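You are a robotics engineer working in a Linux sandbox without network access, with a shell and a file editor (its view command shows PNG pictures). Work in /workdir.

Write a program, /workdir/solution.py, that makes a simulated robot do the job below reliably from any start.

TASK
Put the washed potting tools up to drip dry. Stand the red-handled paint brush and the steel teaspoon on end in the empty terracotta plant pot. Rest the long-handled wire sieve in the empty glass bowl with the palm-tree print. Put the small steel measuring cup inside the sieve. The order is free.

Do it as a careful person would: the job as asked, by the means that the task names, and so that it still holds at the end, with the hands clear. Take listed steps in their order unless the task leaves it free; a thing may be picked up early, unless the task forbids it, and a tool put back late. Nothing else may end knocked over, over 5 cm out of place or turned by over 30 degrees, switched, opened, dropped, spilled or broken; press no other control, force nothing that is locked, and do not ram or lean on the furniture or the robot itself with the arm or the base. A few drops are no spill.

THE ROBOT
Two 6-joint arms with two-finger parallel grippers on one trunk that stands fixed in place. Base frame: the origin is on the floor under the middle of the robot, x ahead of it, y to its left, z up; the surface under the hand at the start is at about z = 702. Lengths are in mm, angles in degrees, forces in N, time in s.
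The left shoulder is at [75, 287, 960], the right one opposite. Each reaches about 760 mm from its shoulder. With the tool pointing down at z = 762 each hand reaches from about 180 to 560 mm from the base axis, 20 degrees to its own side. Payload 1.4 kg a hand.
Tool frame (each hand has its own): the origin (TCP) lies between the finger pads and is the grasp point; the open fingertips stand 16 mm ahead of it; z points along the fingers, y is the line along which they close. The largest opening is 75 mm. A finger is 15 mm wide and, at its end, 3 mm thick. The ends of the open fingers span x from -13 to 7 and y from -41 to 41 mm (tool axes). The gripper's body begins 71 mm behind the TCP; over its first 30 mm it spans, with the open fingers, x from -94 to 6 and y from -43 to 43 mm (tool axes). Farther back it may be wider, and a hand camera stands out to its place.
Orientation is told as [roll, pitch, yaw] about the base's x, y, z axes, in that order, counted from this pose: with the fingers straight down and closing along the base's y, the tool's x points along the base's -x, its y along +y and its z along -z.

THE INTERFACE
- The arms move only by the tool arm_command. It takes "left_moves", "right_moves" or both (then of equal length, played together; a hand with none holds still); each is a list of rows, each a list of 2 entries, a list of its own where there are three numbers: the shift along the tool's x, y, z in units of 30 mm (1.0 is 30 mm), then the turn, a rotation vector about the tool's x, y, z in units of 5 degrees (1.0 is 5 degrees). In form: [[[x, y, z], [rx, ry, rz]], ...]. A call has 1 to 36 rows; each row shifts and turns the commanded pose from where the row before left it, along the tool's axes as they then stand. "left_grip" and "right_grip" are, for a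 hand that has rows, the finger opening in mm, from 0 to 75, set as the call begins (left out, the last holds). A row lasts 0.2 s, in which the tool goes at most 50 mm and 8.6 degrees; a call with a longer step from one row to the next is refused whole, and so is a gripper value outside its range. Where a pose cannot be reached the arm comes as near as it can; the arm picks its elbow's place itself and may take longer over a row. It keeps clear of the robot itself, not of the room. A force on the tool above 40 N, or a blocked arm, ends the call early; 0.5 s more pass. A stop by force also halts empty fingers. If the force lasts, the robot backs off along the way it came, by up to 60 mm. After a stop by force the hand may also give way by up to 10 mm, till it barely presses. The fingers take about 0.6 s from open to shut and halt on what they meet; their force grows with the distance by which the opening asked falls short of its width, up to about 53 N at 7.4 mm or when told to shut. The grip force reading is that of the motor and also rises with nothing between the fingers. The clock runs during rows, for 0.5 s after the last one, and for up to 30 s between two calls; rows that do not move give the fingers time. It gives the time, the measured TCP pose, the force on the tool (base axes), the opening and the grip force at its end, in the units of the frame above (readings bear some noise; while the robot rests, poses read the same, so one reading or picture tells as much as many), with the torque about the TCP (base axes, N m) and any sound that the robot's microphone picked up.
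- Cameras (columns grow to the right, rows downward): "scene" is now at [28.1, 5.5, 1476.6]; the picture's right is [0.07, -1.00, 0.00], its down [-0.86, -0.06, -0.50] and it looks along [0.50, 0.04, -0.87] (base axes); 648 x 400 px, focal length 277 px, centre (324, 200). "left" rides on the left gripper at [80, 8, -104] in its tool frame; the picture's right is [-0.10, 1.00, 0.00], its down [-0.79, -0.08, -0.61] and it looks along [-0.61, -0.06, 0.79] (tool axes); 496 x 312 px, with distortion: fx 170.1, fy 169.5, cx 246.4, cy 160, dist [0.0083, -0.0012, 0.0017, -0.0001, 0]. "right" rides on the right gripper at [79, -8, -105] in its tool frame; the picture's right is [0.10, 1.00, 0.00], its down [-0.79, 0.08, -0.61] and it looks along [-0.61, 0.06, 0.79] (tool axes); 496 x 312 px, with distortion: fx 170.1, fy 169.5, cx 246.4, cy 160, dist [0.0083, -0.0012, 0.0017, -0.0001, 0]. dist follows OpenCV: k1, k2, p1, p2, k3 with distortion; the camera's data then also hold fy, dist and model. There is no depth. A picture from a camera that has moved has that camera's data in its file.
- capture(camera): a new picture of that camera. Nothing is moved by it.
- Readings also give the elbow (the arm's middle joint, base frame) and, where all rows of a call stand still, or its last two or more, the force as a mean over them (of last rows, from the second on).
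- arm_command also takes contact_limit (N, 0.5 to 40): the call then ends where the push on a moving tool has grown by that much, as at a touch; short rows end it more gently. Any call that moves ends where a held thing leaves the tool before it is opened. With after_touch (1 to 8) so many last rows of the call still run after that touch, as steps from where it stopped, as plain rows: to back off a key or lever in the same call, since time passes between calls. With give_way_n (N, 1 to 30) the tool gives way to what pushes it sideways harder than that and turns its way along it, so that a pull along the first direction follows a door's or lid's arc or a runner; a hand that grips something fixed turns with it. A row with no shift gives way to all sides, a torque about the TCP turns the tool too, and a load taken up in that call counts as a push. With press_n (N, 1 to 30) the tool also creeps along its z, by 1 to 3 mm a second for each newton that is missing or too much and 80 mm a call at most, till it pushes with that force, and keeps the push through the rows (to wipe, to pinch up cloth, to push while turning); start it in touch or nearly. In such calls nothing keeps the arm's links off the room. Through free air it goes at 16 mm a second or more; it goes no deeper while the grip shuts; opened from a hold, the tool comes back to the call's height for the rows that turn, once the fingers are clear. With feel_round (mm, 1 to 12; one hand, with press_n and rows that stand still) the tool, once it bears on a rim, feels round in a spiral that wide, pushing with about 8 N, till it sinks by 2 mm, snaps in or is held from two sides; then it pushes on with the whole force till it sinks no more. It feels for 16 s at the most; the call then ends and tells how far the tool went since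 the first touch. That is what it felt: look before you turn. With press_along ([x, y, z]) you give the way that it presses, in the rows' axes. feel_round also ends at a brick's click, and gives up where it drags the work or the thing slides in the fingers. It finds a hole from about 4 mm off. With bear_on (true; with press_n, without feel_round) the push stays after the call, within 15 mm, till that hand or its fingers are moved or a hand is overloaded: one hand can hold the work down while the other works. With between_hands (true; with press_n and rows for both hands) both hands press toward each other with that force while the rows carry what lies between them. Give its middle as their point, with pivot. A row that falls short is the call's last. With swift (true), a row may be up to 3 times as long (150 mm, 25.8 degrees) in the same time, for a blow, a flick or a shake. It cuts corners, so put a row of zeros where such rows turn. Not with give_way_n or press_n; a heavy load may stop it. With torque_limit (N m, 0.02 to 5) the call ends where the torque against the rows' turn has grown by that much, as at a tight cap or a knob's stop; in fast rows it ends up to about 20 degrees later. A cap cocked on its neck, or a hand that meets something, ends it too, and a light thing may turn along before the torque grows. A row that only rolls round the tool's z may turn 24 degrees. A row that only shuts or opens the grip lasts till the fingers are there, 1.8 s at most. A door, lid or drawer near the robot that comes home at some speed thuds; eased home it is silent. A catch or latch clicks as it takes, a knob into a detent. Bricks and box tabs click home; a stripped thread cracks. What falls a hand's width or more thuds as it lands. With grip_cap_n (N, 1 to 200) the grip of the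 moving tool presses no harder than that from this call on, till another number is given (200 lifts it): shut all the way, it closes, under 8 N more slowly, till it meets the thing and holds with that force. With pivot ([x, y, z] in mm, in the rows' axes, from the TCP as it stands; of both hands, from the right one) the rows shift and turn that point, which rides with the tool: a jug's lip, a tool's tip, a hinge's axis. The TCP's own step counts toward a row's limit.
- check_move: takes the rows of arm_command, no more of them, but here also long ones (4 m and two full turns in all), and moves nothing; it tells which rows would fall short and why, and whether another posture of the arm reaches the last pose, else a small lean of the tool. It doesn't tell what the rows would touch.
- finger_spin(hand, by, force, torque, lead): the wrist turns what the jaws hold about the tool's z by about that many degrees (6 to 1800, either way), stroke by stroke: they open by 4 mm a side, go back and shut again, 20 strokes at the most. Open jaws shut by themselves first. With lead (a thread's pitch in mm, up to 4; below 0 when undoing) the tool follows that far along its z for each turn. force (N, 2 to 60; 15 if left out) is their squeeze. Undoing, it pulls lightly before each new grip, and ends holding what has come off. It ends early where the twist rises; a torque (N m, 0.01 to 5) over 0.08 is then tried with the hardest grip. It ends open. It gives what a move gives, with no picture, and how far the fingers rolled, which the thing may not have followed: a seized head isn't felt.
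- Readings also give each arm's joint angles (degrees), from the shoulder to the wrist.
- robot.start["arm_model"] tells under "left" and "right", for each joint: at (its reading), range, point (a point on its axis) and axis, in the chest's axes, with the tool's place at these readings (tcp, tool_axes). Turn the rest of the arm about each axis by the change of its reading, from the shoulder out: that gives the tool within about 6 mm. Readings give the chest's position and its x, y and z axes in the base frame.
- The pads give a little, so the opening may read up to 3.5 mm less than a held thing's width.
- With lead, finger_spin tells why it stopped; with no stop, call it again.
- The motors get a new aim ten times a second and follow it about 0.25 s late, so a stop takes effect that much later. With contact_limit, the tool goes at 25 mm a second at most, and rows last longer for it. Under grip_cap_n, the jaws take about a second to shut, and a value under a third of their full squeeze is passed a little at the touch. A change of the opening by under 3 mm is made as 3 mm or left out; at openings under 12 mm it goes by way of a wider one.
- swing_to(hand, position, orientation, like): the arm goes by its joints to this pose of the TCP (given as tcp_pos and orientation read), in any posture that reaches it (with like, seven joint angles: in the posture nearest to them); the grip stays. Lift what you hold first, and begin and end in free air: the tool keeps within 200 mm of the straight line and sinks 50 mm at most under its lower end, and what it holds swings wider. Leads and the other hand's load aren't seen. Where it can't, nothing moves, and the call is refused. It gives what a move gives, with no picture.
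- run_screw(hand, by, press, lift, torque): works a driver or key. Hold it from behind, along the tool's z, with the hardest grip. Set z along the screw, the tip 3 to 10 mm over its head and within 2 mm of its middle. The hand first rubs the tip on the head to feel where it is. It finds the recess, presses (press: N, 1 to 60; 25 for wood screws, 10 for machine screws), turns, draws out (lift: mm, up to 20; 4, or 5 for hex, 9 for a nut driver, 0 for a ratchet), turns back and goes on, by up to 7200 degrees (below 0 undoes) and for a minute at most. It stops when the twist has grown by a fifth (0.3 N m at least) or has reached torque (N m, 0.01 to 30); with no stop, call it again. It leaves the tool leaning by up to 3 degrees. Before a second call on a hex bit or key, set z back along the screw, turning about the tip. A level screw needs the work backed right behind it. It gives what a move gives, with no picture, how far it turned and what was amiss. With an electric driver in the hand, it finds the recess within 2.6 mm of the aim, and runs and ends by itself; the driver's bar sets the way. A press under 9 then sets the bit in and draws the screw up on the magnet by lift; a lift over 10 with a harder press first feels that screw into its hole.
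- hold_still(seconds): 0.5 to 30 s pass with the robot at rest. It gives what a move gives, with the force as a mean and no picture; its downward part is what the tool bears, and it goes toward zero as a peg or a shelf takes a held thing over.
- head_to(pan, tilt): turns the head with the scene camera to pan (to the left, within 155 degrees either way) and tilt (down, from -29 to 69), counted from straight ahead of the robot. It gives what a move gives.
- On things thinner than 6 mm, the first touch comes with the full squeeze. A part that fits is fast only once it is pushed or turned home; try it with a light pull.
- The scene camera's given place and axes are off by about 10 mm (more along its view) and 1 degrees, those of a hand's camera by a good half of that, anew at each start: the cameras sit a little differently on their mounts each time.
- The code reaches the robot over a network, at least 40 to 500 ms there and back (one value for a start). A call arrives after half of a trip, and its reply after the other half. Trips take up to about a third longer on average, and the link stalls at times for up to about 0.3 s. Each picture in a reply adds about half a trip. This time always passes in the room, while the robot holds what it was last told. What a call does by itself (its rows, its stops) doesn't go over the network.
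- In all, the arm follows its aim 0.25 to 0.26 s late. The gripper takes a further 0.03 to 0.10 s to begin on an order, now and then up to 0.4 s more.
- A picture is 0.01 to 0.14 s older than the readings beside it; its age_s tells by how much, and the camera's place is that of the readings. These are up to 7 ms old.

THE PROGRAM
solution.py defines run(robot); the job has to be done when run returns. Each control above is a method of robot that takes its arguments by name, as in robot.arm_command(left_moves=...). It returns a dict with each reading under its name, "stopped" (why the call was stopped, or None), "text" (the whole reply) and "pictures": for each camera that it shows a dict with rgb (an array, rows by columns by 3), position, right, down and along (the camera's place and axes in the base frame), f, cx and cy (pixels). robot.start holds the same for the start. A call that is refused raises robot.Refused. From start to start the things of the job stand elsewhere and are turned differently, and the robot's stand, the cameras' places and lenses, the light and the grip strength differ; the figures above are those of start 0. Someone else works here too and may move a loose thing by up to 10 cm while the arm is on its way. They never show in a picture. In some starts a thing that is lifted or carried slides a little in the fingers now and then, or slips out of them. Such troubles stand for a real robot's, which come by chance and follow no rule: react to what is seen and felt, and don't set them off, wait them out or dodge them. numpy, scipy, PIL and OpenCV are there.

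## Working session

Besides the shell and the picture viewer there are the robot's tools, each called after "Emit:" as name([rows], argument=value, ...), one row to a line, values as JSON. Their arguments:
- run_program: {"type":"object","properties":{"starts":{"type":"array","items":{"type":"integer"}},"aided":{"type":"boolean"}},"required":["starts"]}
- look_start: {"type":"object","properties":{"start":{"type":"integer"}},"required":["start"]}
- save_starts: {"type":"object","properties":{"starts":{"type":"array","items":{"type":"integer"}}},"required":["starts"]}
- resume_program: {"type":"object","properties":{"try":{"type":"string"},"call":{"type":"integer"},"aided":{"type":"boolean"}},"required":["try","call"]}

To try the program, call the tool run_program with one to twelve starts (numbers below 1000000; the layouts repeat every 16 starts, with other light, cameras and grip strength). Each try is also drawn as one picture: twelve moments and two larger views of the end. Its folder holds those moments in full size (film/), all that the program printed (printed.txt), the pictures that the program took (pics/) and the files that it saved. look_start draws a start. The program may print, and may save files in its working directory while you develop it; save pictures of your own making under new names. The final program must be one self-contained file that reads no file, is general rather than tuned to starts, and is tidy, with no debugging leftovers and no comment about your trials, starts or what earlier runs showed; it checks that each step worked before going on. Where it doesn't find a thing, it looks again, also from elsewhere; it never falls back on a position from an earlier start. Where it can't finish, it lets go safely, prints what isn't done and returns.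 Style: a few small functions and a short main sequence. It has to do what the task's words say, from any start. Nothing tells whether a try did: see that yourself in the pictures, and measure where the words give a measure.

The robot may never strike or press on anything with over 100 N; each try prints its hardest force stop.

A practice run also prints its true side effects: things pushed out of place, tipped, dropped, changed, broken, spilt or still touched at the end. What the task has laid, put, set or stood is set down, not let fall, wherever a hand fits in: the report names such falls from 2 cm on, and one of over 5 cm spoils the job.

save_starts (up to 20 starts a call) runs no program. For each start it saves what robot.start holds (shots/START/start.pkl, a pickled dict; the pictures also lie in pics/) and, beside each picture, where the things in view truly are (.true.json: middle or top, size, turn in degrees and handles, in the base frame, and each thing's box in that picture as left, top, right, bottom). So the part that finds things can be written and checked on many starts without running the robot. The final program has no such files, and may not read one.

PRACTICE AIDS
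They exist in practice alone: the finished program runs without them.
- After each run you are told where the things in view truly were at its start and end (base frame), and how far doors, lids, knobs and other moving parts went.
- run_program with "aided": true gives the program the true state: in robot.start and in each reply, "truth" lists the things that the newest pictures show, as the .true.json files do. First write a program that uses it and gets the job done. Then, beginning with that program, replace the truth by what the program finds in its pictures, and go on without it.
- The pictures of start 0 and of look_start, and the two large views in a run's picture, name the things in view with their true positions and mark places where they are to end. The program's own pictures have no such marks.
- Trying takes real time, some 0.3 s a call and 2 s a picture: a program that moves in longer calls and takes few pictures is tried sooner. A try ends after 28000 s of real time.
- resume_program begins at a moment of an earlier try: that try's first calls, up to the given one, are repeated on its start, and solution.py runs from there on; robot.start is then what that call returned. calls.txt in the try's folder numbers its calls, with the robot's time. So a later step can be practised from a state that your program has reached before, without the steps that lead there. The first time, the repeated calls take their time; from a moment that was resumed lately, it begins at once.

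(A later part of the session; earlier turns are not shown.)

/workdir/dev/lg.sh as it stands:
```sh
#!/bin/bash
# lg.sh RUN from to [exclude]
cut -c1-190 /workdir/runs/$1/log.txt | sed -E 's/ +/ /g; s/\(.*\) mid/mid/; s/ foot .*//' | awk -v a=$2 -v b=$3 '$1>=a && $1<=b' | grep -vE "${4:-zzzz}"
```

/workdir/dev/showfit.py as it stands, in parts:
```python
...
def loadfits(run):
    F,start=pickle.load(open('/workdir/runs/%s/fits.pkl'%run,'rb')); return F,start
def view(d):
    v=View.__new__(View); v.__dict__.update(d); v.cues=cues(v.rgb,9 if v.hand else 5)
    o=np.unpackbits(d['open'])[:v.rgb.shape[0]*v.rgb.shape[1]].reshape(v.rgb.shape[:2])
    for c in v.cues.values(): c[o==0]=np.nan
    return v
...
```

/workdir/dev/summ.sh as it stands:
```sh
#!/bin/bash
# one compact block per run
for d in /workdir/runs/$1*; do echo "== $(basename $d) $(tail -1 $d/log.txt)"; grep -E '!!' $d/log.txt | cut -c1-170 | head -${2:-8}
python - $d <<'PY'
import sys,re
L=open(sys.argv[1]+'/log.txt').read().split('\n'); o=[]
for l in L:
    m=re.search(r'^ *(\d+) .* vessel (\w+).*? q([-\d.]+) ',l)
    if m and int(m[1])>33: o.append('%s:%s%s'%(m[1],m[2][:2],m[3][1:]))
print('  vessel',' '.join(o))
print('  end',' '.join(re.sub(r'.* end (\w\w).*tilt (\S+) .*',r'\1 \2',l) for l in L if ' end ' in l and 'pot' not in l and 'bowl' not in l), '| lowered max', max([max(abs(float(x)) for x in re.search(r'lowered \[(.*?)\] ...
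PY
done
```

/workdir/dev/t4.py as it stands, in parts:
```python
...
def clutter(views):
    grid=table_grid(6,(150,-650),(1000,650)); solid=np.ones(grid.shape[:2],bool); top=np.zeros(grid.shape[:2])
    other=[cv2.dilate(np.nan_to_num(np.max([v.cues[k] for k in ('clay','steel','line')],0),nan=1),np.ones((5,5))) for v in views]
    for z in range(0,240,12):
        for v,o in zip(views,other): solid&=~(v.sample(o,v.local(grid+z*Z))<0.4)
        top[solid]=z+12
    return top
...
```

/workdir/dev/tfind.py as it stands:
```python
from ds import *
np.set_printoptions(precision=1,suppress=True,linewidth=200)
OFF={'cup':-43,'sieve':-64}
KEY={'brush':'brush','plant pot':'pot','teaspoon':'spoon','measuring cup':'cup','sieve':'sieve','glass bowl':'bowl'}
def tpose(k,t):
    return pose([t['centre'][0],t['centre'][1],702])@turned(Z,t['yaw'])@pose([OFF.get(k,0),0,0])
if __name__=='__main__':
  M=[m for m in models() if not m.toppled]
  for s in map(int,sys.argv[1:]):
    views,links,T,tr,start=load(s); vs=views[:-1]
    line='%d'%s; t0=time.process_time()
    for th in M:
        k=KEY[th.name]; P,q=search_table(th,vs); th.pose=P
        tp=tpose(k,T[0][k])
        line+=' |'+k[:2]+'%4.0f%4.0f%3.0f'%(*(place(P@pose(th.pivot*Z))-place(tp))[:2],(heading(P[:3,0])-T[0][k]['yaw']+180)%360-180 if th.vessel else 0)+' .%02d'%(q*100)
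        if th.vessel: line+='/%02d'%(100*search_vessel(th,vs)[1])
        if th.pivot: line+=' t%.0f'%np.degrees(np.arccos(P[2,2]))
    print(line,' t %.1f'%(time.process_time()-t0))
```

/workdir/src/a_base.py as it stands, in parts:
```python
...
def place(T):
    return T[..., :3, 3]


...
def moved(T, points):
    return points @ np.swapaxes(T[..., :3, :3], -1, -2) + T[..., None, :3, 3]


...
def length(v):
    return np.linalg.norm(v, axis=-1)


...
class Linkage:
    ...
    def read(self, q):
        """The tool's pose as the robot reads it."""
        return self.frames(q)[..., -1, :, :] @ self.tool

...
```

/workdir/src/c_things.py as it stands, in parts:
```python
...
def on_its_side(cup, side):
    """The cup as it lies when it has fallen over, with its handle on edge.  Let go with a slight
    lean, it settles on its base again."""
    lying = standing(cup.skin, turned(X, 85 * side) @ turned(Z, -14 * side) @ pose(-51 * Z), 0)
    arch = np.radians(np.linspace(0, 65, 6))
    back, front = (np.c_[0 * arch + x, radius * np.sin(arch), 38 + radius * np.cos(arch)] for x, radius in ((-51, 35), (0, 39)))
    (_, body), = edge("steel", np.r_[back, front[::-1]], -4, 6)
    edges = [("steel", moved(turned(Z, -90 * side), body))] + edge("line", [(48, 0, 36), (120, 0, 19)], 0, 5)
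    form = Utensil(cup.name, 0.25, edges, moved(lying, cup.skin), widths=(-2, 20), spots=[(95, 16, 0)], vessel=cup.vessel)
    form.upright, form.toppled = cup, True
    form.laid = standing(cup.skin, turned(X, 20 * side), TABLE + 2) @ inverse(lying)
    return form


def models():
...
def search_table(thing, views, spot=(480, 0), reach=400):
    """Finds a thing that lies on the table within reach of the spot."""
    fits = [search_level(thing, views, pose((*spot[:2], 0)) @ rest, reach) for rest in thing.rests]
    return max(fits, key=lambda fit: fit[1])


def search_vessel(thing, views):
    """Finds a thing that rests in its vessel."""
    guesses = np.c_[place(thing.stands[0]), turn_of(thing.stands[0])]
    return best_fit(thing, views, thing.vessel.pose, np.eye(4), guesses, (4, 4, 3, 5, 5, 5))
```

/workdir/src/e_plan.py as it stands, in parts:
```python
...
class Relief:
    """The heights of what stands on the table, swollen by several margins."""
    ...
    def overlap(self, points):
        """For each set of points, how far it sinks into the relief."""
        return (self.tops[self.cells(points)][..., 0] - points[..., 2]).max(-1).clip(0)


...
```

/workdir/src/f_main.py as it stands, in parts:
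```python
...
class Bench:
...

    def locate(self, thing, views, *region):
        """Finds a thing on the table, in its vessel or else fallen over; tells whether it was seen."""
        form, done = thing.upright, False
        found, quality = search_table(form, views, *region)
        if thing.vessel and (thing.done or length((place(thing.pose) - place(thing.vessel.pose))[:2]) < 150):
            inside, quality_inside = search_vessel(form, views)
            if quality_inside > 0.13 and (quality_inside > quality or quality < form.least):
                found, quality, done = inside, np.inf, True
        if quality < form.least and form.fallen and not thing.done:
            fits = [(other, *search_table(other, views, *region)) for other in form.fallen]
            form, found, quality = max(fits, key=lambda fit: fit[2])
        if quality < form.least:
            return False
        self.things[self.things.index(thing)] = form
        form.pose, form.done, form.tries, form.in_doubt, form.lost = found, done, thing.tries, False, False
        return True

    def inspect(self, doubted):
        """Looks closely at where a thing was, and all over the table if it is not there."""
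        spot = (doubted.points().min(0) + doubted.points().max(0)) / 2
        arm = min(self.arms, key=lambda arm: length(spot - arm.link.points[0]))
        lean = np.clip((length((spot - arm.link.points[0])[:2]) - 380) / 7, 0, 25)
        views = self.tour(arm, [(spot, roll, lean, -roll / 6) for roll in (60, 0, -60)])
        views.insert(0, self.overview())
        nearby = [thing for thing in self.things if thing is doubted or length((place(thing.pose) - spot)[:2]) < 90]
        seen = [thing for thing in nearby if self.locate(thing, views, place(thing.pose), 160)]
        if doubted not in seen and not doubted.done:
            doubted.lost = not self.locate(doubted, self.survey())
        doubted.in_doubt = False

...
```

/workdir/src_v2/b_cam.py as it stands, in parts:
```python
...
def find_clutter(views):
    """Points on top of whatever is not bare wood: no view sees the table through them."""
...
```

View /workdir/runs/018_start46/film.png

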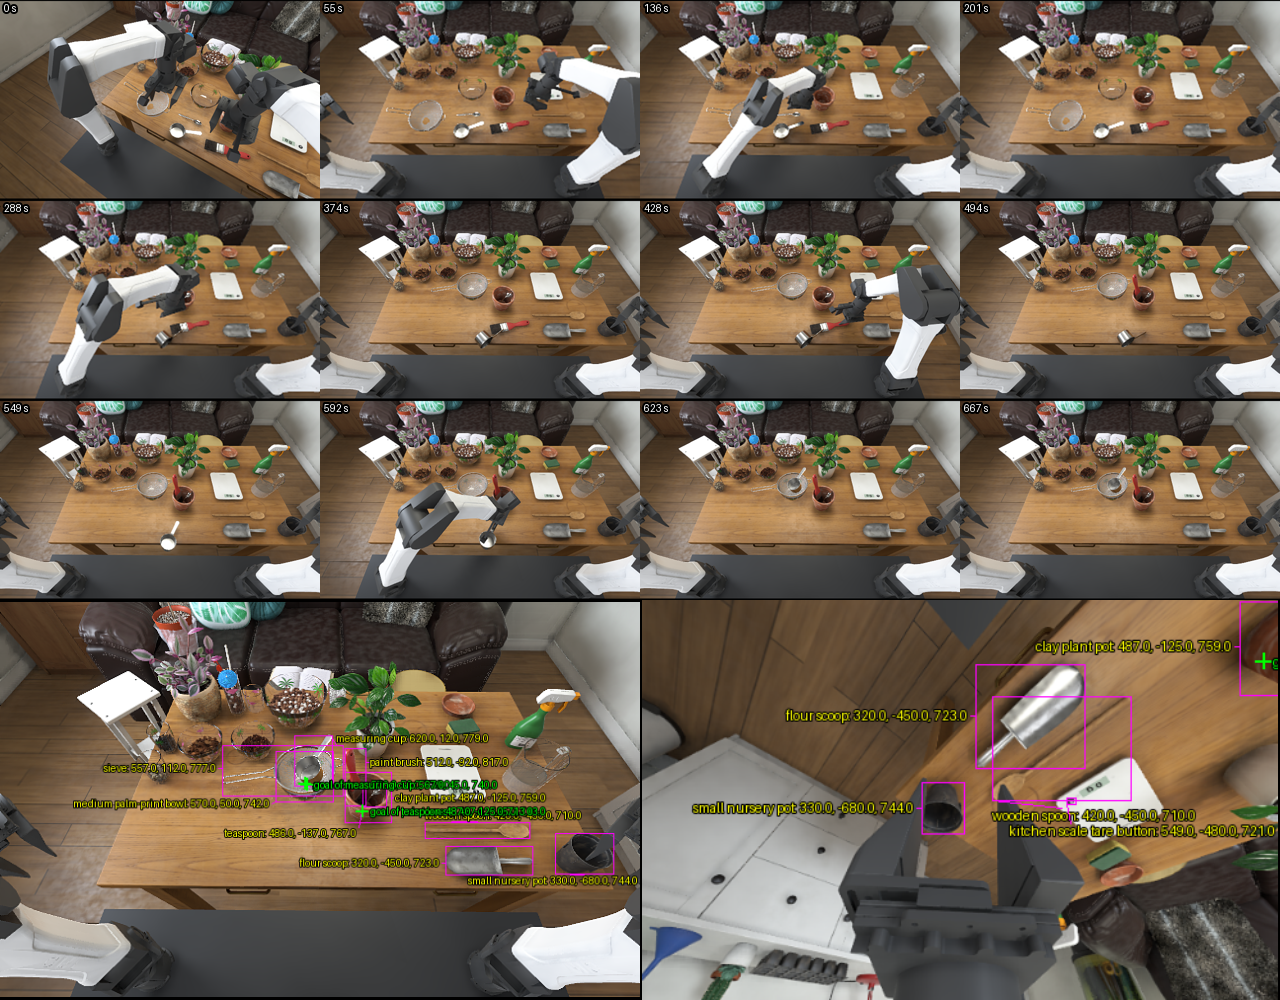

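```bash
cd /workdir; cat > dev/ttop3.py <<'EOF'
from showfit import *
M=models(); forms=M[4].fallen; BY={m.name:m for m in M}
for run in sys.argv[1:]:
    F,start=loadfits(run); seen=set(); first=[f for f in F if f[0]=='table'][:6]
    vs=[view(d) for d in first[0][3]]; cl=find_clutter(vs)
    known=cKDTree(np.concatenate([moved(f[2][0],BY[f[1]].skin)[:,:2] for f in first])); cl=cl[known.query(cl[:,:2])[0]>25]; R=Relief([cl])
    print(run,'clutter near front',np.sum(cl[:,0]<260),'x range', cl[(cl[:,0]<300)&(abs(cl[:,1])<100),0].max(initial=0))
    for f in F:
        key=tuple(d['n'] for d in f[3])
        if f[0]!='table' or key in seen: continue
        seen.add(key); vs=[view(d) for d in f[3]]; t=f[5].get('measuring cup')
        region=(place(f[2][0]),200) if len(vs)<6 else ()
        r=[(*search_table(m,vs,*region),m) for m in forms]; P,q,m=max(r,key=lambda r:r[1])
        c=moved(P,np.array([[-25,0,0.]]))[0]; near=min(f[5].values(),key=lambda t:length((c-t['centre'])[:2]))
        if q>.2: print(run,max(key),len(vs),'q %.2f'%q,'at',c[:2].round(),near['name'],'%.0f'%length((c-near['centre'])[:2]),'cup tilt',t and t['tilt'],'overlap %.0f'%R.overlap(moved(P,m.skin)),flush=True)
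EOF
cd dev; (python ttop3.py 014_start46 014_start39 > /tmp/a1.txt & python ttop3.py 014_start34 014_start45 > /tmp/a2.txt; wait); cat /tmp/a1.txt /tmp/a2.txt
```

```text
014_start46 clutter near front 15 x range 0.0
014_start46 70 4 q 0.26 at [ 520. -318.] right table drawer 96 cup tilt 0 overlap 98
014_start46 133 4 q 0.40 at [235.  -8.] measuring cup 70 cup tilt 85 overlap 0
014_start46 162 13 q 0.29 at [237. -12.] measuring cup 66 cup tilt 85 overlap 0
014_start39 clutter near front 108 x range 185.0
014_start39 32 13 q 0.25 at [419.  -8.] teaspoon 50 cup tilt 0 overlap 0
014_start39 70 4 q 0.35 at [ 546. -439.] right table drawer 64 cup tilt 0 overlap 98
014_start39 179 4 q 0.34 at [ 552. -440.] right table drawer 68 cup tilt 14 overlap 98
014_start39 187 4 q 0.34 at [ 551. -440.] right table drawer 67 cup tilt 14 overlap 98
014_start34 clutter near front 243 x range 0.0
014_start34 32 13 q 0.22 at [266. 126.] measuring cup 69 cup tilt 0 overlap 0
014_start34 79 4 q 0.26 at [ 464. -335.] right table drawer 79 cup tilt 0 overlap 98
014_start34 124 4 q 0.23 at [ 464. -333.] right table drawer 81 cup tilt 0 overlap 98
014_start34 169 4 q 0.20 at [ 641. -326.] kitchen scale 114 cup tilt 21 overlap 98
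014_start34 206 13 q 0.26 at [ 457. -338.] right table drawer 72 cup tilt 21 overlap 98
014_start34 243 4 q 0.30 at [ 471. -332.] right table drawer 86 cup tilt 21 overlap 99
014_start45 clutter near front 3 x range 0.0
014_start45 69 4 q 0.22 at [353.  76.] measuring cup 73 cup tilt 0 overlap 0
014_start45 106 4 q 0.27 at [ 536. -384.] right table drawer 62 cup tilt 0 overlap 98
014_start45 141 4 q 0.20 at [451. 277.] sieve 31 cup tilt 0 overlap 0
014_start45 250 4 q 0.26 at [ 538. -381.] right table drawer 66 cup tilt 13 overlap 98
```

```bash
cd /workdir; python - <<'EOF'
p='src/f_main.py'; s=open(p).read()
old=s[s.index('    def locate('):s.index('    def inspect(')]
new='''    def locate(self, thing, views, *region):
        """Finds a thing on the table, in its vessel or else fallen over; tells whether it was seen."""
        form, done = thing.upright, False
        found, quality = search_table(form, views, *region)
        quality *= quality > form.least
        if thing.vessel and (thing.done or length((place(thing.pose) - place(thing.vessel.pose))[:2]) < 150):
            inside, quality_inside = search_vessel(form, views)
            if quality_inside > max(quality, 0.13):
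                found, quality, done = inside, quality_inside, True
        for fallen in () if quality or thing.done else form.fallen:
            lying, quality_lying = search_table(fallen, views, *region)
            if quality_lying > max(quality, fallen.least) and not self.clutter.overlap(moved(lying, fallen.skin)):
                form, found, quality = fallen, lying, quality_lying
        if quality:
            self.things[self.things.index(thing)] = form
            form.pose, form.done, form.tries, form.in_doubt, form.lost = found, done, thing.tries, False, False
        return quality > 0

'''
s=s.replace(old,new).replace("not self.clutter.overlap(moved(lying, fallen.skin))","not Relief([self.clutter]).overlap(moved(lying, fallen.skin))")
open(p,'w').write(s)
EOF
sed -i 's/form = Utensil(cup.name, 0.25,/form = Utensil(cup.name, 0.26,/' src/c_things.py; ./build.sh dev; cp -r src src_v3
```

```text
1178 solution.py
```

Emit:
run_program(starts=[51,49,50,53,54,55,56,57,58,60], aided=true)

```text
start 51: the program ran to its end; ended at 559 s after 250 calls; force stops 0; side effects: none; picture: runs/019_start51/film.png
truly, at the start (base frame, mm): paint brush middle [368.0, -189.0, 710.0], turned -121.0 degrees; clay plant pot middle [559.0, -240.0, 759.0], turned -162.0 degrees; teaspoon middle [470.0, 20.0, 709.0], turned -90.0 degrees; sieve middle [468.0, 224.0, 748.0], turned -1.0 degrees; medium palm-print bowl middle [620.0, 0.0, 742.0], turned -90.0 degrees; measuring cup middle [341.0, 34.0, 728.0], turned -85.0 degrees
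truly, at the end (base frame, mm): paint brush middle [593.0, -255.0, 809.0], turned 161.0 degrees; clay plant pot middle [559.0, -240.0, 759.0], turned -162.0 degrees; teaspoon middle [587.0, -241.0, 774.0], turned 171.0 degrees; sieve middle [577.0, -45.0, 774.0], turned -135.0 degrees; medium palm-print bowl middle [620.0, 0.0, 742.0], turned -90.0 degrees; measuring cup middle [567.0, -5.0, 773.0], turned -173.0 degrees; flour scoop middle [370.0, -500.0, 723.0], turned -90.0 degrees; wooden spoon middle [470.0, -500.0, 710.0], turned -90.0 degrees; small nursery pot middle [380.0, -730.0, 744.0], turned -90.0 degrees
truly, parts that move: left table drawer slides from 0 (shut) to 300 (open) mm: 0 at the start, 0 to 0 on the way, 0 at the end; right table drawer slides from 0 (shut) to 300 (open) mm: 0 at the start, 0 to 0 on the way, 0 at the end; kitchen scale tare button slides from 0 (shut) to 2 (open) mm: -0 at the start, -0 to -0 on the way, -0 at the end

start 49: the program ran to its end; ended at 519 s after 212 calls; force stops 0; side effects: none; picture: runs/019_start49/film.png
truly, at the start (base frame, mm): paint brush middle [340.0, -254.0, 710.0], turned 110.0 degrees; clay plant pot middle [497.0, -283.0, 759.0], turned 5.0 degrees; teaspoon middle [447.0, -49.0, 709.0], turned 85.0 degrees; sieve middle [389.0, 197.0, 748.0], turned -171.0 degrees; medium palm-print bowl middle [570.0, -50.0, 742.0], turned -90.0 degrees; measuring cup middle [302.0, -24.0, 728.0], turned -83.0 degrees
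truly, at the end (base frame, mm): paint brush middle [528.0, -265.0, 809.0], turned -146.0 degrees; clay plant pot middle [497.0, -283.0, 759.0], turned 5.0 degrees; teaspoon middle [526.0, -268.0, 775.0], turned -140.0 degrees; sieve middle [518.0, -14.0, 777.0], turned 145.0 degrees; medium palm-print bowl middle [570.0, -50.0, 742.0], turned -90.0 degrees; measuring cup middle [527.0, -74.0, 775.0], turned -151.0 degrees; flour scoop middle [320.0, -550.0, 723.0], turned -90.0 degrees; wooden spoon middle [420.0, -550.0, 710.0], turned -90.0 degrees; small nursery pot middle [330.0, -780.0, 744.0], turned -90.0 degrees; kitchen scale tare button middle [549.0, -580.0, 721.0], slid to -0.0 (shut 0.0, open 2.0)
truly, parts that move: left table drawer slides from 0 (shut) to 300 (open) mm: 0 at the start, 0 to 0 on the way, 0 at the end; right table drawer slides from 0 (shut) to 300 (open) mm: 0 at the start, 0 to 0 on the way, 0 at the end; kitchen scale tare button slides from 0 (shut) to 2 (open) mm: -0 at the start, -0 to -0 on the way, -0 at the end

start 50: the program ran to its end; ended at 547 s after 208 calls; force stops 0; side effects: none; picture: runs/019_start50/film.png
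truly, at the start (base frame, mm): paint brush middle [271.0, -174.0, 710.0], turned 95.0 degrees; clay plant pot middle [470.0, -159.0, 759.0], turned 115.0 degrees; teaspoon middle [375.0, 99.0, 709.0], turned 92.0 degrees; sieve middle [450.0, 280.0, 748.0], turned 0.0 degrees; medium palm-print bowl middle [520.0, 50.0, 742.0], turned -90.0 degrees; measuring cup middle [280.0, 58.0, 728.0], turned -90.0 degrees; left table drawer middle [405.0, 207.0, 597.0], slid to 0.0 (shut 0.0, open 300.0)
truly, at the end (base frame, mm): paint brush middle [477.0, -216.0, 805.0], turned -110.0 degrees; clay plant pot middle [463.0, -252.0, 759.0], turned 116.0 degrees; teaspoon middle [478.0, -275.0, 771.0], turned 177.0 degrees; sieve middle [520.0, 112.0, 775.0], turned 89.0 degrees; medium palm-print bowl middle [520.0, 50.0, 742.0], turned -90.0 degrees; measuring cup middle [485.0, 9.0, 780.0], turned -135.0 degrees; flour scoop middle [270.0, -450.0, 723.0], turned -90.0 degrees; small nursery pot middle [280.0, -680.0, 744.0], turned -90.0 degrees; wooden spoon middle [370.0, -450.0, 710.0], turned -90.0 degrees; kitchen scale tare button middle [499.0, -480.0, 721.0], slid to -0.0 (shut 0.0, open 2.0); measuring jug middle [550.0, -650.0, 774.0], turned -70.0 degrees; plain glass tumbler middle [565.0, 525.0, 745.0], turned -20.0 degrees
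truly, parts that move: left table drawer slides from 0 (shut) to 300 (open) mm: 0 at the start, 0 to 0 on the way, 0 at the end; kitchen scale tare button slides from 0 (shut) to 2 (open) mm: -0 at the start, -0 to -0 on the way, -0 at the end; right table drawer slides from 0 (shut) to 300 (open) mm: 0 at the start, 0 to 0 on the way, 0 at the end

start 53: the program ran to its end; ended at 902 s after 419 calls; force stops 0; side effects: none; picture: runs/019_start53/film.png
truly, at the start (base frame, mm): paint brush middle [433.0, -215.0, 710.0], turned -103.0 degrees; clay plant pot middle [646.0, -289.0, 759.0], turned -172.0 degrees; teaspoon middle [519.0, -17.0, 709.0], turned 103.0 degrees; sieve middle [504.0, 245.0, 748.0], turned -5.0 degrees; medium palm-print bowl middle [670.0, 0.0, 742.0], turned -90.0 degrees; measuring cup middle [389.0, 17.0, 728.0], turned -86.0 degrees; flour scoop middle [420.0, -500.0, 723.0], turned -90.0 degrees; wooden spoon middle [520.0, -500.0, 710.0], turned -90.0 degrees; small nursery pot middle [430.0, -730.0, 744.0], turned -90.0 degrees
truly, at the end (base frame, mm): paint brush middle [620.0, -254.0, 810.0], turned -55.0 degrees; clay plant pot middle [646.0, -289.0, 759.0], turned -172.0 degrees; teaspoon middle [673.0, -313.0, 777.0], turned 101.0 degrees; sieve middle [619.0, 16.0, 770.0], turned 161.0 degrees; medium palm-print bowl middle [671.0, -4.0, 742.0], turned -85.0 degrees; measuring cup middle [649.0, -49.0, 779.0], turned -106.0 degrees; flour scoop middle [420.0, -500.0, 723.0], turned -90.0 degrees; wooden spoon middle [520.0, -500.0, 710.0], turned -90.0 degrees; small nursery pot middle [430.0, -730.0, 744.0], turned -90.0 degrees
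truly, parts that move: left table drawer slides from 0 (shut) to 300 (open) mm: 0 at the start, 0 to 0 on the way, 0 at the end; right table drawer slides from 0 (shut) to 300 (open) mm: 0 at the start, 0 to 0 on the way, 0 at the end; kitchen scale tare button slides from 0 (shut) to 2 (open) mm: -0 at the start, -0 to -0 on the way, -0 at the end
A step failed: stopped in row 6 (right hand): the held thing left the tool; the commanded pose is now the measured one
A step failed: the fingers did not take the measuring cup properly
A step failed: the sieve is not where it was
A step failed: stopped in row 6 (right hand): the held thing left the tool; the commanded pose is now the measured one
A step failed: stopped in row 5 (right hand): the held thing left the tool; the commanded pose is now the measured one
A step failed: stopped in row 5 (right hand): the held thing left the tool; the commanded pose is now the measured one

start 54: the program ran to its end; ended at 740 s after 324 calls; force stops 0; side effects: none; picture: runs/019_start54/film.png
truly, at the start (base frame, mm): paint brush middle [370.0, -180.0, 710.0], turned -90.0 degrees; clay plant pot middle [528.0, -222.0, 759.0], turned -41.0 degrees; teaspoon middle [420.0, 20.0, 709.0], turned -90.0 degrees; sieve middle [500.0, 230.0, 748.0], turned 0.0 degrees; medium palm-print bowl middle [570.0, 0.0, 742.0], turned -90.0 degrees; measuring cup middle [310.0, 39.0, 728.0], turned -67.0 degrees; left table drawer middle [455.0, 157.0, 597.0], slid to 0.0 (shut 0.0, open 300.0)
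truly, at the end (base frame, mm): paint brush middle [557.0, -247.0, 805.0], turned 139.0 degrees; clay plant pot middle [528.0, -222.0, 759.0], turned -41.0 degrees; teaspoon middle [538.0, -197.0, 771.0], turned -167.0 degrees; sieve middle [576.0, 62.0, 775.0], turned 86.0 degrees; medium palm-print bowl middle [570.0, 0.0, 742.0], turned -90.0 degrees; measuring cup middle [525.0, 24.0, 773.0], turned 161.0 degrees; flour scoop middle [320.0, -500.0, 723.0], turned -90.0 degrees; wooden spoon middle [420.0, -500.0, 710.0], turned -90.0 degrees; small nursery pot middle [330.0, -730.0, 744.0], turned -90.0 degrees; kitchen scale tare button middle [549.0, -530.0, 721.0], slid to -0.0 (shut 0.0, open 2.0)
truly, parts that move: left table drawer slides from 0 (shut) to 300 (open) mm: 0 at the start, 0 to 0 on the way, 0 at the end; kitchen scale tare button slides from 0 (shut) to 2 (open) mm: -0 at the start, -0 to -0 on the way, -0 at the end; right table drawer slides from 0 (shut) to 300 (open) mm: 0 at the start, 0 to 0 on the way, 0 at the end
A step failed: stopped in row 7 (right hand): the held thing left the tool; the commanded pose is now the measured one
A step failed: stopped in row 5 (right hand): the held thing left the tool; the commanded pose is now the measured one
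A step failed: stopped in row 5 (left hand): the held thing left the tool; the commanded pose is now the measured one

start 55: the program ran to its end; ended at 393 s after 183 calls; force stops 0; side effects: none; picture: runs/019_start55/film.png
truly, at the start (base frame, mm): paint brush middle [356.0, -296.0, 710.0], turned -102.0 degrees; clay plant pot middle [509.0, -294.0, 759.0], turned -70.0 degrees; teaspoon middle [468.0, 4.0, 709.0], turned 103.0 degrees; sieve middle [459.0, 188.0, 748.0], turned -176.0 degrees; medium palm-print bowl middle [620.0, -50.0, 742.0], turned -90.0 degrees; measuring cup middle [380.0, -42.0, 728.0], turned -90.0 degrees
truly, at the end (base frame, mm): paint brush middle [542.0, -303.0, 808.0], turned 164.0 degrees; clay plant pot middle [509.0, -294.0, 759.0], turned -70.0 degrees; teaspoon middle [537.0, -307.0, 775.0], turned 159.0 degrees; sieve middle [566.0, -17.0, 776.0], turned 148.0 degrees; medium palm-print bowl middle [620.0, -50.0, 742.0], turned -90.0 degrees; measuring cup middle [576.0, -69.0, 773.0], turned -163.0 degrees; flour scoop middle [370.0, -550.0, 723.0], turned -90.0 degrees; wooden spoon middle [470.0, -550.0, 710.0], turned -90.0 degrees; small nursery pot middle [380.0, -780.0, 744.0], turned -90.0 degrees
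truly, parts that move: left table drawer slides from 0 (shut) to 300 (open) mm: 0 at the start, 0 to 0 on the way, 0 at the end; right table drawer slides from 0 (shut) to 300 (open) mm: 0 at the start, 0 to 0 on the way, 0 at the end; kitchen scale tare button slides from 0 (shut) to 2 (open) mm: -0 at the start, -0 to -0 on the way, -0 at the end

start 56: the program ran to its end; ended at 686 s after 337 calls; force stops 0; side effects: none; picture: runs/019_start56/film.png
truly, at the start (base frame, mm): paint brush middle [457.0, -206.0, 710.0], turned 79.0 degrees; clay plant pot middle [603.0, -231.0, 759.0], turned -129.0 degrees; teaspoon middle [520.0, 43.0, 709.0], turned 81.0 degrees; sieve middle [505.0, 259.0, 748.0], turned -13.0 degrees; medium palm-print bowl middle [670.0, 0.0, 742.0], turned -90.0 degrees; measuring cup middle [430.0, 8.0, 728.0], turned -90.0 degrees; flour scoop middle [420.0, -500.0, 723.0], turned -90.0 degrees; wooden spoon middle [520.0, -500.0, 710.0], turned -90.0 degrees; small nursery pot middle [430.0, -730.0, 744.0], turned -90.0 degrees
truly, at the end (base frame, mm): paint brush middle [637.0, -214.0, 805.0], turned -153.0 degrees; clay plant pot middle [603.0, -231.0, 759.0], turned -129.0 degrees; teaspoon middle [615.0, -255.0, 771.0], turned 173.0 degrees; sieve middle [620.0, 38.0, 776.0], turned 142.0 degrees; medium palm-print bowl middle [670.0, 0.0, 742.0], turned -90.0 degrees; measuring cup middle [621.0, -20.0, 776.0], turned -150.0 degrees; flour scoop middle [420.0, -500.0, 723.0], turned -90.0 degrees; small nursery pot middle [430.0, -730.0, 744.0], turned -90.0 degrees; wooden spoon middle [520.0, -500.0, 710.0], turned -90.0 degrees
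truly, parts that move: left table drawer slides from 0 (shut) to 300 (open) mm: 0 at the start, 0 to 0 on the way, 0 at the end; right table drawer slides from 0 (shut) to 300 (open) mm: 0 at the start, 0 to 0 on the way, 0 at the end; kitchen scale tare button slides from 0 (shut) to 2 (open) mm: -0 at the start, -0 to -0 on the way, -0 at the end
A step failed: the fingers did not take the teaspoon properly

start 57: the program ran to its end; ended at 455 s after 196 calls; force stops 0; side effects: none; picture: runs/019_start57/film.png
truly, at the start (base frame, mm): paint brush middle [369.0, -221.0, 710.0], turned -101.0 degrees; clay plant pot middle [526.0, -188.0, 759.0], turned -20.0 degrees; teaspoon middle [409.0, 19.0, 709.0], turned 82.0 degrees; sieve middle [500.0, 230.0, 748.0], turned 0.0 degrees; medium palm-print bowl middle [570.0, 0.0, 742.0], turned -90.0 degrees; measuring cup middle [330.0, 8.0, 728.0], turned -90.0 degrees; left table drawer middle [455.0, 157.0, 597.0], slid to 0.0 (shut 0.0, open 300.0)
truly, at the end (base frame, mm): paint brush middle [554.0, -212.0, 807.0], turned 141.0 degrees; clay plant pot middle [526.0, -188.0, 759.0], turned -20.0 degrees; sieve middle [576.0, 63.0, 777.0], turned 86.0 degrees; medium palm-print bowl middle [570.0, 0.0, 742.0], turned -90.0 degrees; measuring cup middle [533.0, -33.0, 776.0], turned -156.0 degrees; flour scoop middle [320.0, -500.0, 723.0], turned -90.0 degrees; wooden spoon middle [420.0, -500.0, 710.0], turned -90.0 degrees; small nursery pot middle [330.0, -730.0, 744.0], turned -90.0 degrees; kitchen scale tare button middle [549.0, -530.0, 721.0], slid to -0.0 (shut 0.0, open 2.0)
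truly, parts that move: left table drawer slides from 0 (shut) to 300 (open) mm: 0 at the start, 0 to 0 on the way, 0 at the end; kitchen scale tare button slides from 0 (shut) to 2 (open) mm: -0 at the start, -0 to -0 on the way, -0 at the end; right table drawer slides from 0 (shut) to 300 (open) mm: 0 at the start, 0 to 0 on the way, 0 at the end

start 58: the program ran to its end; ended at 540 s after 256 calls; force stops 0; side effects: none; picture: runs/019_start58/film.png
truly, at the start (base frame, mm): paint brush middle [343.0, -230.0, 710.0], turned -93.0 degrees; clay plant pot middle [548.0, -229.0, 759.0], turned 123.0 degrees; teaspoon middle [486.0, 1.0, 709.0], turned -82.0 degrees; sieve middle [550.0, 230.0, 748.0], turned 0.0 degrees; medium palm-print bowl middle [620.0, 0.0, 742.0], turned -90.0 degrees; measuring cup middle [380.0, 8.0, 728.0], turned -90.0 degrees
truly, at the end (base frame, mm): paint brush middle [586.0, -229.0, 808.0], turned -177.0 degrees; clay plant pot middle [548.0, -229.0, 759.0], turned 123.0 degrees; teaspoon middle [574.0, -209.0, 776.0], turned -128.0 degrees; sieve middle [567.0, 34.0, 777.0], turned 146.0 degrees; medium palm-print bowl middle [620.0, 0.0, 742.0], turned -90.0 degrees; measuring cup middle [572.0, -29.0, 777.0], turned -155.0 degrees; flour scoop middle [370.0, -500.0, 723.0], turned -90.0 degrees; wooden spoon middle [470.0, -500.0, 710.0], turned -90.0 degrees; small nursery pot middle [380.0, -730.0, 744.0], turned -90.0 degrees
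truly, parts that move: left table drawer slides from 0 (shut) to 300 (open) mm: 0 at the start, 0 to 0 on the way, 0 at the end; right table drawer slides from 0 (shut) to 300 (open) mm: 0 at the start, 0 to 0 on the way, 0 at the end; kitchen scale tare button slides from 0 (shut) to 2 (open) mm: -0 at the start, -0 to -0 on the way, -0 at the end

start 60: the program ran to its end; ended at 506 s after 194 calls; force stops 0; side effects: none; picture: runs/019_start60/film.png
truly, at the start (base frame, mm): paint brush middle [302.0, -203.0, 710.0], turned -119.0 degrees; clay plant pot middle [498.0, -198.0, 759.0], turned 92.0 degrees; teaspoon middle [376.0, -6.0, 709.0], turned 67.0 degrees; sieve middle [450.0, 230.0, 748.0], turned 0.0 degrees; medium palm-print bowl middle [520.0, 0.0, 742.0], turned -90.0 degrees; measuring cup middle [265.0, 20.0, 728.0], turned 101.0 degrees; left table drawer middle [405.0, 157.0, 597.0], slid to 0.0 (shut 0.0, open 300.0)
truly, at the end (base frame, mm): paint brush middle [525.0, -222.0, 808.0], turned 137.0 degrees; clay plant pot middle [498.0, -198.0, 759.0], turned 92.0 degrees; teaspoon middle [514.0, -225.0, 775.0], turned 114.0 degrees; sieve middle [518.0, 62.0, 774.0], turned 91.0 degrees; medium palm-print bowl middle [520.0, 0.0, 742.0], turned -90.0 degrees; measuring cup middle [474.0, 24.0, 775.0], turned 145.0 degrees; flour scoop middle [270.0, -500.0, 723.0], turned -90.0 degrees; wooden spoon middle [370.0, -500.0, 710.0], turned -90.0 degrees; small nursery pot middle [280.0, -730.0, 744.0], turned -90.0 degrees; kitchen scale tare button middle [499.0, -530.0, 721.0], slid to -0.0 (shut 0.0, open 2.0); plain glass tumbler middle [565.0, 475.0, 745.0], turned -20.0 degrees
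truly, parts that move: left table drawer slides from 0 (shut) to 300 (open) mm: 0 at the start, 0 to 0 on the way, 0 at the end; kitchen scale tare button slides from 0 (shut) to 2 (open) mm: -0 at the start, -0 to -0 on the way, -0 at the end; right table drawer slides from 0 (shut) to 300 (open) mm: 0 at the start, 0 to 0 on the way, 0 at the end
```

```bash
cd /workdir; dev/summ.sh 019 12 | cut -c1-190
```

```text
== 019_start49 212 518.9 cpu 62
 61 174.7 !! missing teaspoon -0.00/1.00
196 478.9 !! missing teaspoon -0.02/1.00
196 478.9 !! missing brush -0.02/1.00
  vessel 69:te.15 104:si.13 133:si.17 168:si.27 168:me.24 204:te.11 204:br.38 212:te.12 212:br.33
  end br 63 te 70 me 14 si 3 | lowered max 4.6 | F max 12.0
== 019_start50 208 546.0 cpu 57
 26  82.1 !! moved clay plant pot [470.0, -159.0, 759.0] -> [463.0, -252.0, 759.0] tcps [ 208.  476. 1000.] [381.  -1. 887.]
 33  97.3 !! missing plant pot -0.01/1.00
 59 189.8 !! missing sieve 0.03/0.72
 59 189.8 !! missing sieve 0.03/0.72
 59 189.8 !! shift sieve inf
 73 222.4 !! missing teaspoon 0.09/1.00
117 324.2 !! missing teaspoon 0.10/1.00
117 324.2 !! missing sieve 0.04/1.00
164 433.9 !! missing measuring cup 0.01/1.00
197 514.3 !! moved teaspoon [474.0, -281.0, 775.0] -> [478.0, -275.0, 771.0] tcps [ 207.  475. 1000.] [ 488. -214.  853.]
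200 523.9 !! missing teaspoon -0.03/1.00
200 523.9 !! missing brush -0.00/1.00
  vessel 89:te.19 125:si.26 133:te.19 172:si.29 172:me.23 208:te.19 208:br.32
  end br 59 te 73 me 20 si 2 | lowered max 6.5 | F max 12.0
== 019_start51 250 558.6 cpu 71
 61 177.9 !! missing teaspoon 0.11/1.00
 97 252.0 !! missing teaspoon 0.01/1.00
133 320.2 !! missing sieve 0.01/1.00
168 387.6 !! missing sieve -0.04/1.00
242 539.2 !! missing teaspoon 0.05/1.00
242 539.2 !! missing brush 0.02/1.00
  vessel 105:te.31 176:si.26 214:si.26 214:me.19 250:te.13 250:br.39
  end br 60 te 67 me 12 si 2 | lowered max 3.8 | F max 10.0
== 019_start53 419 901.4 cpu 83
 45 133.6 !! arm_command stopped in row 6 (right hand): the held thing left the tool; the commanded pose is now the []
 85 216.3 !! missing teaspoon 0.04/1.00
150 356.4 !! missing sieve 0.02/1.00
186 423.3 !! missing sieve -0.02/1.00
205 462.5 !! missing measuring cup 0.01/0.73
205 462.5 !! shift measuring cup inf
210 475.9 !! missing measuring cup -0.00/1.00
230 518.5 !! moved sieve [614.0, 25.0, 774.0] -> [607.0, 27.0, 799.0] tcps [210. 476. 999.] [466.  -6. 858.]
232 518.5 !! missing sieve 0.02/0.93
232 518.5 !! shift sieve inf
233 527.6 !! moved sieve [607.0, 27.0, 799.0] -> [679.0, -29.0, 852.0] tcps [210. 476. 999.] [544. -51. 930.]
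233 527.6 !! moved medium palm-print bowl [670.0, 0.0, 742.0] -> [691.0, -15.0, 758.0] tcps [210. 476. 999.] [544. -51. 930.]
  vessel 93:te.07 122:te.07 194:si.20 271:si.26 383:si.17 383:me.18 419:te.16 419:br.14
  end br 116 te 96 me 18 si 12 | lowered max 4.2 | F max 15.0
== 019_start54 324 739.8 cpu 78
 81 217.7 !! arm_command stopped in row 7 (right hand): the held thing left the tool; the commanded pose is now the []
124 307.3 !! missing teaspoon 0.01/1.00
160 373.0 !! missing teaspoon 0.04/1.00
160 373.0 !! missing sieve 0.04/1.00
189 435.6 !! arm_command stopped in row 5 (right hand): the held thing left the tool; the commanded pose is now the []
194 448.5 !! missing teaspoon 0.04/1.00
222 509.5 !! arm_command stopped in row 5 (left hand): the held thing left the tool; the commanded pose is now the  []
226 520.6 !! missing teaspoon 0.04/1.00
272 624.6 !! missing teaspoon 0.04/1.00
313 713.4 !! moved teaspoon [537.0, -189.0, 777.0] -> [538.0, -197.0, 771.0] tcps [208. 475. 999.] [ 567. -251.  850.]
316 721.4 !! missing teaspoon -0.02/1.00
316 721.4 !! missing brush 0.05/1.00
  vessel 132:te.13 168:si.24 176:te.13 210:te.12 242:te.15 280:si.28 280:me.26 288:te.12 324:te.13 324:br.40
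  end br 58 te 75 me 11 si 2 | lowered max 4.1 | F max 12.0
== 019_start55 183 393.1 cpu 54
131 286.9 !! missing measuring cup 0.09/1.00
167 357.4 !! missing teaspoon -0.01/1.00
  vessel 69:te.24 104:si.17 139:si.22 139:me.17 175:te.11 175:br.28 183:te.11 183:br.35
  end br 61 te 69 me 11 si 2 | lowered max 4.8 | F max 12.0
== 019_start56 337 685.4 cpu 81
 86 206.5 !! missing teaspoon -0.03/1.00
163 347.1 !! missing teaspoon 0.07/1.00
199 407.4 !! missing teaspoon 0.07/1.00
242 490.1 !! missing teaspoon 0.07/1.00
285 575.7 !! missing teaspoon 0.06/1.00
285 575.7 !! missing measuring cup 0.07/1.00
322 655.4 !! moved teaspoon [627.0, -260.0, 777.0] -> [608.0, -267.0, 777.0] tcps [205. 473. 999.] [ 640. -228.  858.]
323 656.3 !! moved teaspoon [608.0, -267.0, 777.0] -> [619.0, -264.0, 777.0] tcps [205. 473. 999.] [ 640. -227.  854.]
326 659.4 !! moved teaspoon [618.0, -265.0, 777.0] -> [615.0, -255.0, 771.0] tcps [205. 473. 999.] [ 642. -228.  849.]
329 667.2 !! missing teaspoon 0.11/1.00
329 667.2 !! missing brush -0.01/1.00
  vessel 171:te.13 215:te.13 250:si.28 258:te.11 293:si.20 293:me.17 301:te.11 337:te.18 337:br.32
  end br 58 te 112 me 15 si 3 | lowered max 11.1 | F max 14.0
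== 019_start57 196 455.1 cpu 54
 65 176.4 !! missing teaspoon 0.00/1.00
101 245.7 !! missing teaspoon 0.06/1.00
101 245.7 !! missing sieve 0.02/1.00
144 336.6 !! missing teaspoon 0.07/1.00
188 435.1 !! missing teaspoon 0.05/1.00
188 435.1 !! missing brush -0.03/1.00
  vessel 73:te.18 109:si.26 117:te.19 152:si.20 152:me.18 160:te.17 196:te.17 196:br.34
  end br 59 te 73 me 15 si 4 | lowered max 5.8 | F max 13.0
== 019_start58 256 540.1 cpu 69
 79 205.3 !! moved measuring cup [380.0, 8.0, 728.0] -> [388.0, 11.0, 728.0] tcps [ 206.  475. 1000.] [484. -40. 721.]
 84 207.8 !! missing measuring cup 0.10/0.95
 98 238.6 !! missing teaspoon -0.02/1.00
194 411.2 !! shift sieve 26
204 429.3 !! missing measuring cup 0.10/1.00
240 502.4 !! missing teaspoon 0.09/1.00
240 502.4 !! missing brush 0.03/1.00
  vessel 106:te.20 177:si.27 212:si.25 212:me.19 248:te.13 248:br.40 256:te.15 256:br.34
  end br 59 te 72 me 16 si 3 | lowered max 3.9 | F max 10.0
== 019_start60 194 504.8 cpu 54
 63 195.5 !! missing teaspoon -0.03/1.00
 99 272.8 !! missing teaspoon 0.05/1.00
 99 272.8 !! missing sieve 0.02/1.00
142 372.8 !! missing teaspoon 0.08/1.00
186 482.1 !! missing teaspoon 0.03/1.00
  vessel 71:te.17 107:si.28 115:te.20 150:si.30 150:me.23 158:te.18 194:te.17 194:br.35
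  end br 60 te 70 me 15 si 2 | lowered max 6.8 | F max 12.0
```

```bash
cd /workdir; dev/lg.sh 019_start53 186 275 'level|hold change|shift [a-z ]* [0-9]$|lowered| end ' | cut -c1-180
```

```text
186 423.3 !! missing sieve -0.02/1.00
191 437.8 . lag 0.9 z 889 F [ 9. -5. -0.] 
194 444.1 table glass bowl q0.20 mid [663.4 4.5 746.5] yaw 3 tilt 0 TRUE d[ 5.4 -1.3 4.5] yaw -90.0 tilt 0
194 444.1 table sieve q0.17 mid [611.8 34.4 746.2] yaw 158 tilt 4 TRUE d[ 9.8 3.6 -27.8] yaw 156.0 tilt 0
194 444.1 vessel sieve q0.20 mid [613.4 29.3 770. ] yaw 156 tilt 10 TRUE d[11.4 -1.6 -4. ] yaw 156.0 tilt 0
194 444.1 plan measuring cup right cost 2.5 grasp x113 tilt -30 cant 0 cam +1 q [ 34. 38. 109. 15. 67. -60.] -> [29. 61. 49. 43. 97. -1.] [658.9 -4.2 751.8]
195 447.7 grip 43 -> 42.7 0.2 F [ 0.9 -0.1 -0.3] 
198 455.1 nudge measuring cup q0.36 mid [376.7 22.1 728. ] yaw -85 tilt 0 TRUE d[-0.3 -0.8 0. ] yaw -86.0 tilt 0
203 462.5 grip 0 -> 0.0 41.8 F [ 0.7 -0.2 0.6] w0.0 in tool [-73.2 -72.4 70.8]
205 462.5 nudge measuring cup q0.05 mid [381.1 23.2 728. ] yaw -83 tilt 0 TRUE d[-62.9 -34.7 0. ] yaw -74.0 tilt 0
205 462.5 !! missing measuring cup 0.01/0.73
205 462.5 !! shift measuring cup inf
206 464.9 grip 43 -> 42.7 0.1 F [-1.5 -1.5 1.5] 
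210 475.9 !! missing measuring cup -0.00/1.00
218 497.6 table measuring cup q0.46 mid [442.4 55.1 728. ] yaw -74 tilt 0 TRUE d[-1.6 -2.8 0. ] yaw -74.0 tilt 0
218 497.6 plan measuring cup right cost 3.6 grasp x113 tilt -30 cant 0 cam +1 q [ 32. 56. 73. 39. 64. -74.] -> [29. 61. 49. 43. 97. -1.] [658.9 -4.2 751.8]
219 499.7 grip 43 -> 42.7 0.1 F [ 1.7 -0.3 -0.4] 
222 507.6 nudge measuring cup q0.35 mid [443.6 57.4 728. ] yaw -73 tilt 0 TRUE d[-0.4 -0.4 0. ] yaw -74.0 tilt 0
227 515.1 grip 0 -> 19.4 56.8 F [-2.1 -1. 0.6] w19.4 in tool [-48.5 -1.2 55.5]
229 515.1 nudge measuring cup q0.34 mid [442.9 56.2 728. ] yaw -73 tilt 0 TRUE d[-0.1 -1.6 0. ] yaw -74.0 tilt 0
230 518.5 !! moved sieve [614.0, 25.0, 774.0] -> [607.0, 27.0, 799.0] tcps [210. 476. 999.] [466. -6. 858.]
230 518.5 . lag 1.3 z 854 F [ 4. 2. -3.] w19.4 in tool [-48.2 1. 57.7]
232 518.5 hand measuring cup q0.35 mid [433.3 51.8 831.4] yaw -73 tilt 3 TRUE d[-2.7 -1.1 3.4] yaw -74.0 tilt 2
232 518.5 nudge sieve q0.02 mid [613.5 29.4 770. ] yaw 156 tilt 10 TRUE d[ 18.5 -3.4 -29. ] yaw 156.0 tilt 18
232 518.5 !! missing sieve 0.02/0.93
232 518.5 !! shift sieve inf
233 527.6 !! moved sieve [607.0, 27.0, 799.0] -> [679.0, -29.0, 852.0] tcps [210. 476. 999.] [544. -51. 930.]
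233 527.6 !! moved medium palm-print bowl [670.0, 0.0, 742.0] -> [691.0, -15.0, 758.0] tcps [210. 476. 999.] [544. -51. 930.]
233 527.6 . lag 1.6 z 923 F [-8. -4. -4.] w19.2 in tool [-33.3 5.5 59.5]
235 527.6 hand measuring cup q0.09 mid [596.2 -21.9 892.4] yaw -152 tilt 5 TRUE d[13.2 7.3 12.4] yaw -153.0 tilt 14
235 527.6 !! missing glass bowl -0.02/0.56
235 527.6 nudge glass bowl q0.04 mid [680.6 3.2 746.5] yaw 3 tilt 0 TRUE d[ 2.6 11.3 -11.5] yaw -93.0 tilt 30
235 527.6 !! missing glass bowl -0.01/1.29
235 527.6 !! shift glass bowl inf
235 527.6 nudge sieve q0.01 mid [613.4 29.3 770. ] yaw 156 tilt 10 TRUE d[-54.6 51.4 -84. ] yaw 167.0 tilt 47
235 527.6 !! missing sieve 0.01/1.66
235 527.6 !! shift sieve inf
236 530.9 !! moved sieve [680.0, -28.0, 854.0] -> [648.0, -10.0, 877.0] tcps [210. 476. 999.] [517. -63. 961.]
236 530.9 !! moved medium palm-print bowl [690.0, -14.0, 758.0] -> [670.0, -3.0, 744.0] tcps [210. 476. 999.] [517. -63. 961.]
236 530.9 . lag 2.5 z 955 F [9. 4. 4.] w19.2 in tool [-37.7 5.9 59.9]
237 530.9 !! moved sieve [648.0, -10.0, 877.0] -> [643.0, 0.0, 872.0] tcps 0 0
238 530.9 hand measuring cup q0.06 mid [564.3 -39.3 916.6] yaw -151 tilt 13 TRUE d[9.3 1.8 9.6] yaw -153.0 tilt 17
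238 530.9 nudge sieve q0.00 mid [613.5 29.5 770. ] yaw 156 tilt 10 TRUE d[ -18.5 22.7 -102. ] yaw 167.0 tilt 50
238 530.9 !! missing sieve 0.00/1.68
238 530.9 !! shift sieve inf
239 539.2 !! moved sieve [644.0, 1.0, 872.0] -> [619.0, 15.0, 770.0] tcps [ 210. 475. 1000.] [472. -8. 866.]
239 539.2 . lag 1.2 z 862 F [5. 3. 0.] w19.2 in tool [-44.4 2.9 60.8]
241 539.2 hand measuring cup q0.34 mid [441.8 47.4 833.6] yaw -73 tilt 4 TRUE d[-2.2 -1.4 3.6] yaw -75.0 tilt 6
241 539.2 nudge sieve q0.26 mid [611.9 23.9 761.4] yaw 159 tilt 19 TRUE d[ 4.9 3.1 -8.6] yaw 161.0 tilt 12
241 539.2 !! shift sieve 40
241 539.2 aim False [108.4 -36.1 0. ] r[ 0. 0. -6.7] at [427.3 -17.3 702. ] spare 36.3
242 543.3 . lag 0.9 z 805 F [10. 3. -2.] w19.2 in tool [-47.2 2.5 60.8]
244 543.3 hand measuring cup q0.33 mid [433.8 -61.2 779.7] yaw -82 tilt 3 TRUE d[-1.2 -1.1 2.7] yaw -82.0 tilt 3
244 543.3 nudge sieve q0.19 mid [612.4 22. 759.1] yaw 159 tilt 22 TRUE d[ 5.4 1.1 -10.9] yaw 161.0 tilt 12
244 543.3 shift sieve 12
244 543.3 aim False [0. 0. 0.] r[0. 0. 0.] at [427.3 -17.3 702. ] spare 34.1
245 546.1 . lag 1.0 z 781 F [-5. 0. 1.] w19.2 in tool [-47.9 0.1 58.9]
246 547.2 . lag 0.8 z 778 F [-4. -1. 1.] w19.2 in tool [-47.9 1.1 58.8]
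247 548.4 . lag 0.7 z 766 F [-4. -2. 2.] w19.2 in tool [-46.7 0.5 59.1]
248 549.6 . lag 0.7 z 758 F [-0. 0. 1.] w19.2 in tool [-46.9 0.1 58.6]
249 550.6 . lag 1.1 z 756 F [-4. -1. 3.] w19.2 in tool [-46.9 0.1 57.3]
251 552.5 grip 43 -> 43.2 0.0 F [-4.2 -1.1 0.8] 
263 584.4 table measuring cup q0.41 mid [440.5 -57.5 728. ] yaw -78 tilt 0 TRUE d[0.5 0.6 0. ] yaw -79.0 tilt 0
271 605.7 table glass bowl q0.20 mid [657.1 3. 746.5] yaw -5 tilt 0 TRUE d[-1.9 1.2 4.5] yaw -85.0 tilt 0
271 605.7 table sieve q0.18 mid [612.2 21.7 736.3] yaw 161 tilt 7 TRUE d[ 5.2 0.8 -33.7] yaw 161.0 tilt 12
271 605.7 vessel sieve q0.26 mid [607.5 24.2 755. ] yaw 162 tilt 15 TRUE d[ 0.5 3.4 -15. ] yaw 161.0 tilt 12
271 605.7 plan measuring cup right cost 3.4 grasp x107 tilt -30 cant 0 cam -1 q [10. 53. 91. 35. 63. 85.] -> [ 14. 66. 42. 49. 85. 109.] [670.1 -14.5 747.1]
272 609.3 grip 43 -> 43.2 0.0 F [ 1.5 -0.4 -0.1] 
273 614.7 . lag 0.7 z 820 F [-9. -2. 1.] 
275 614.7 nudge measuring cup q0.44 mid [438.8 -56.1 728. ] yaw -78 tilt 0 TRUE d[-1.2 2.1 0. ] yaw -79.0 tilt 0
```

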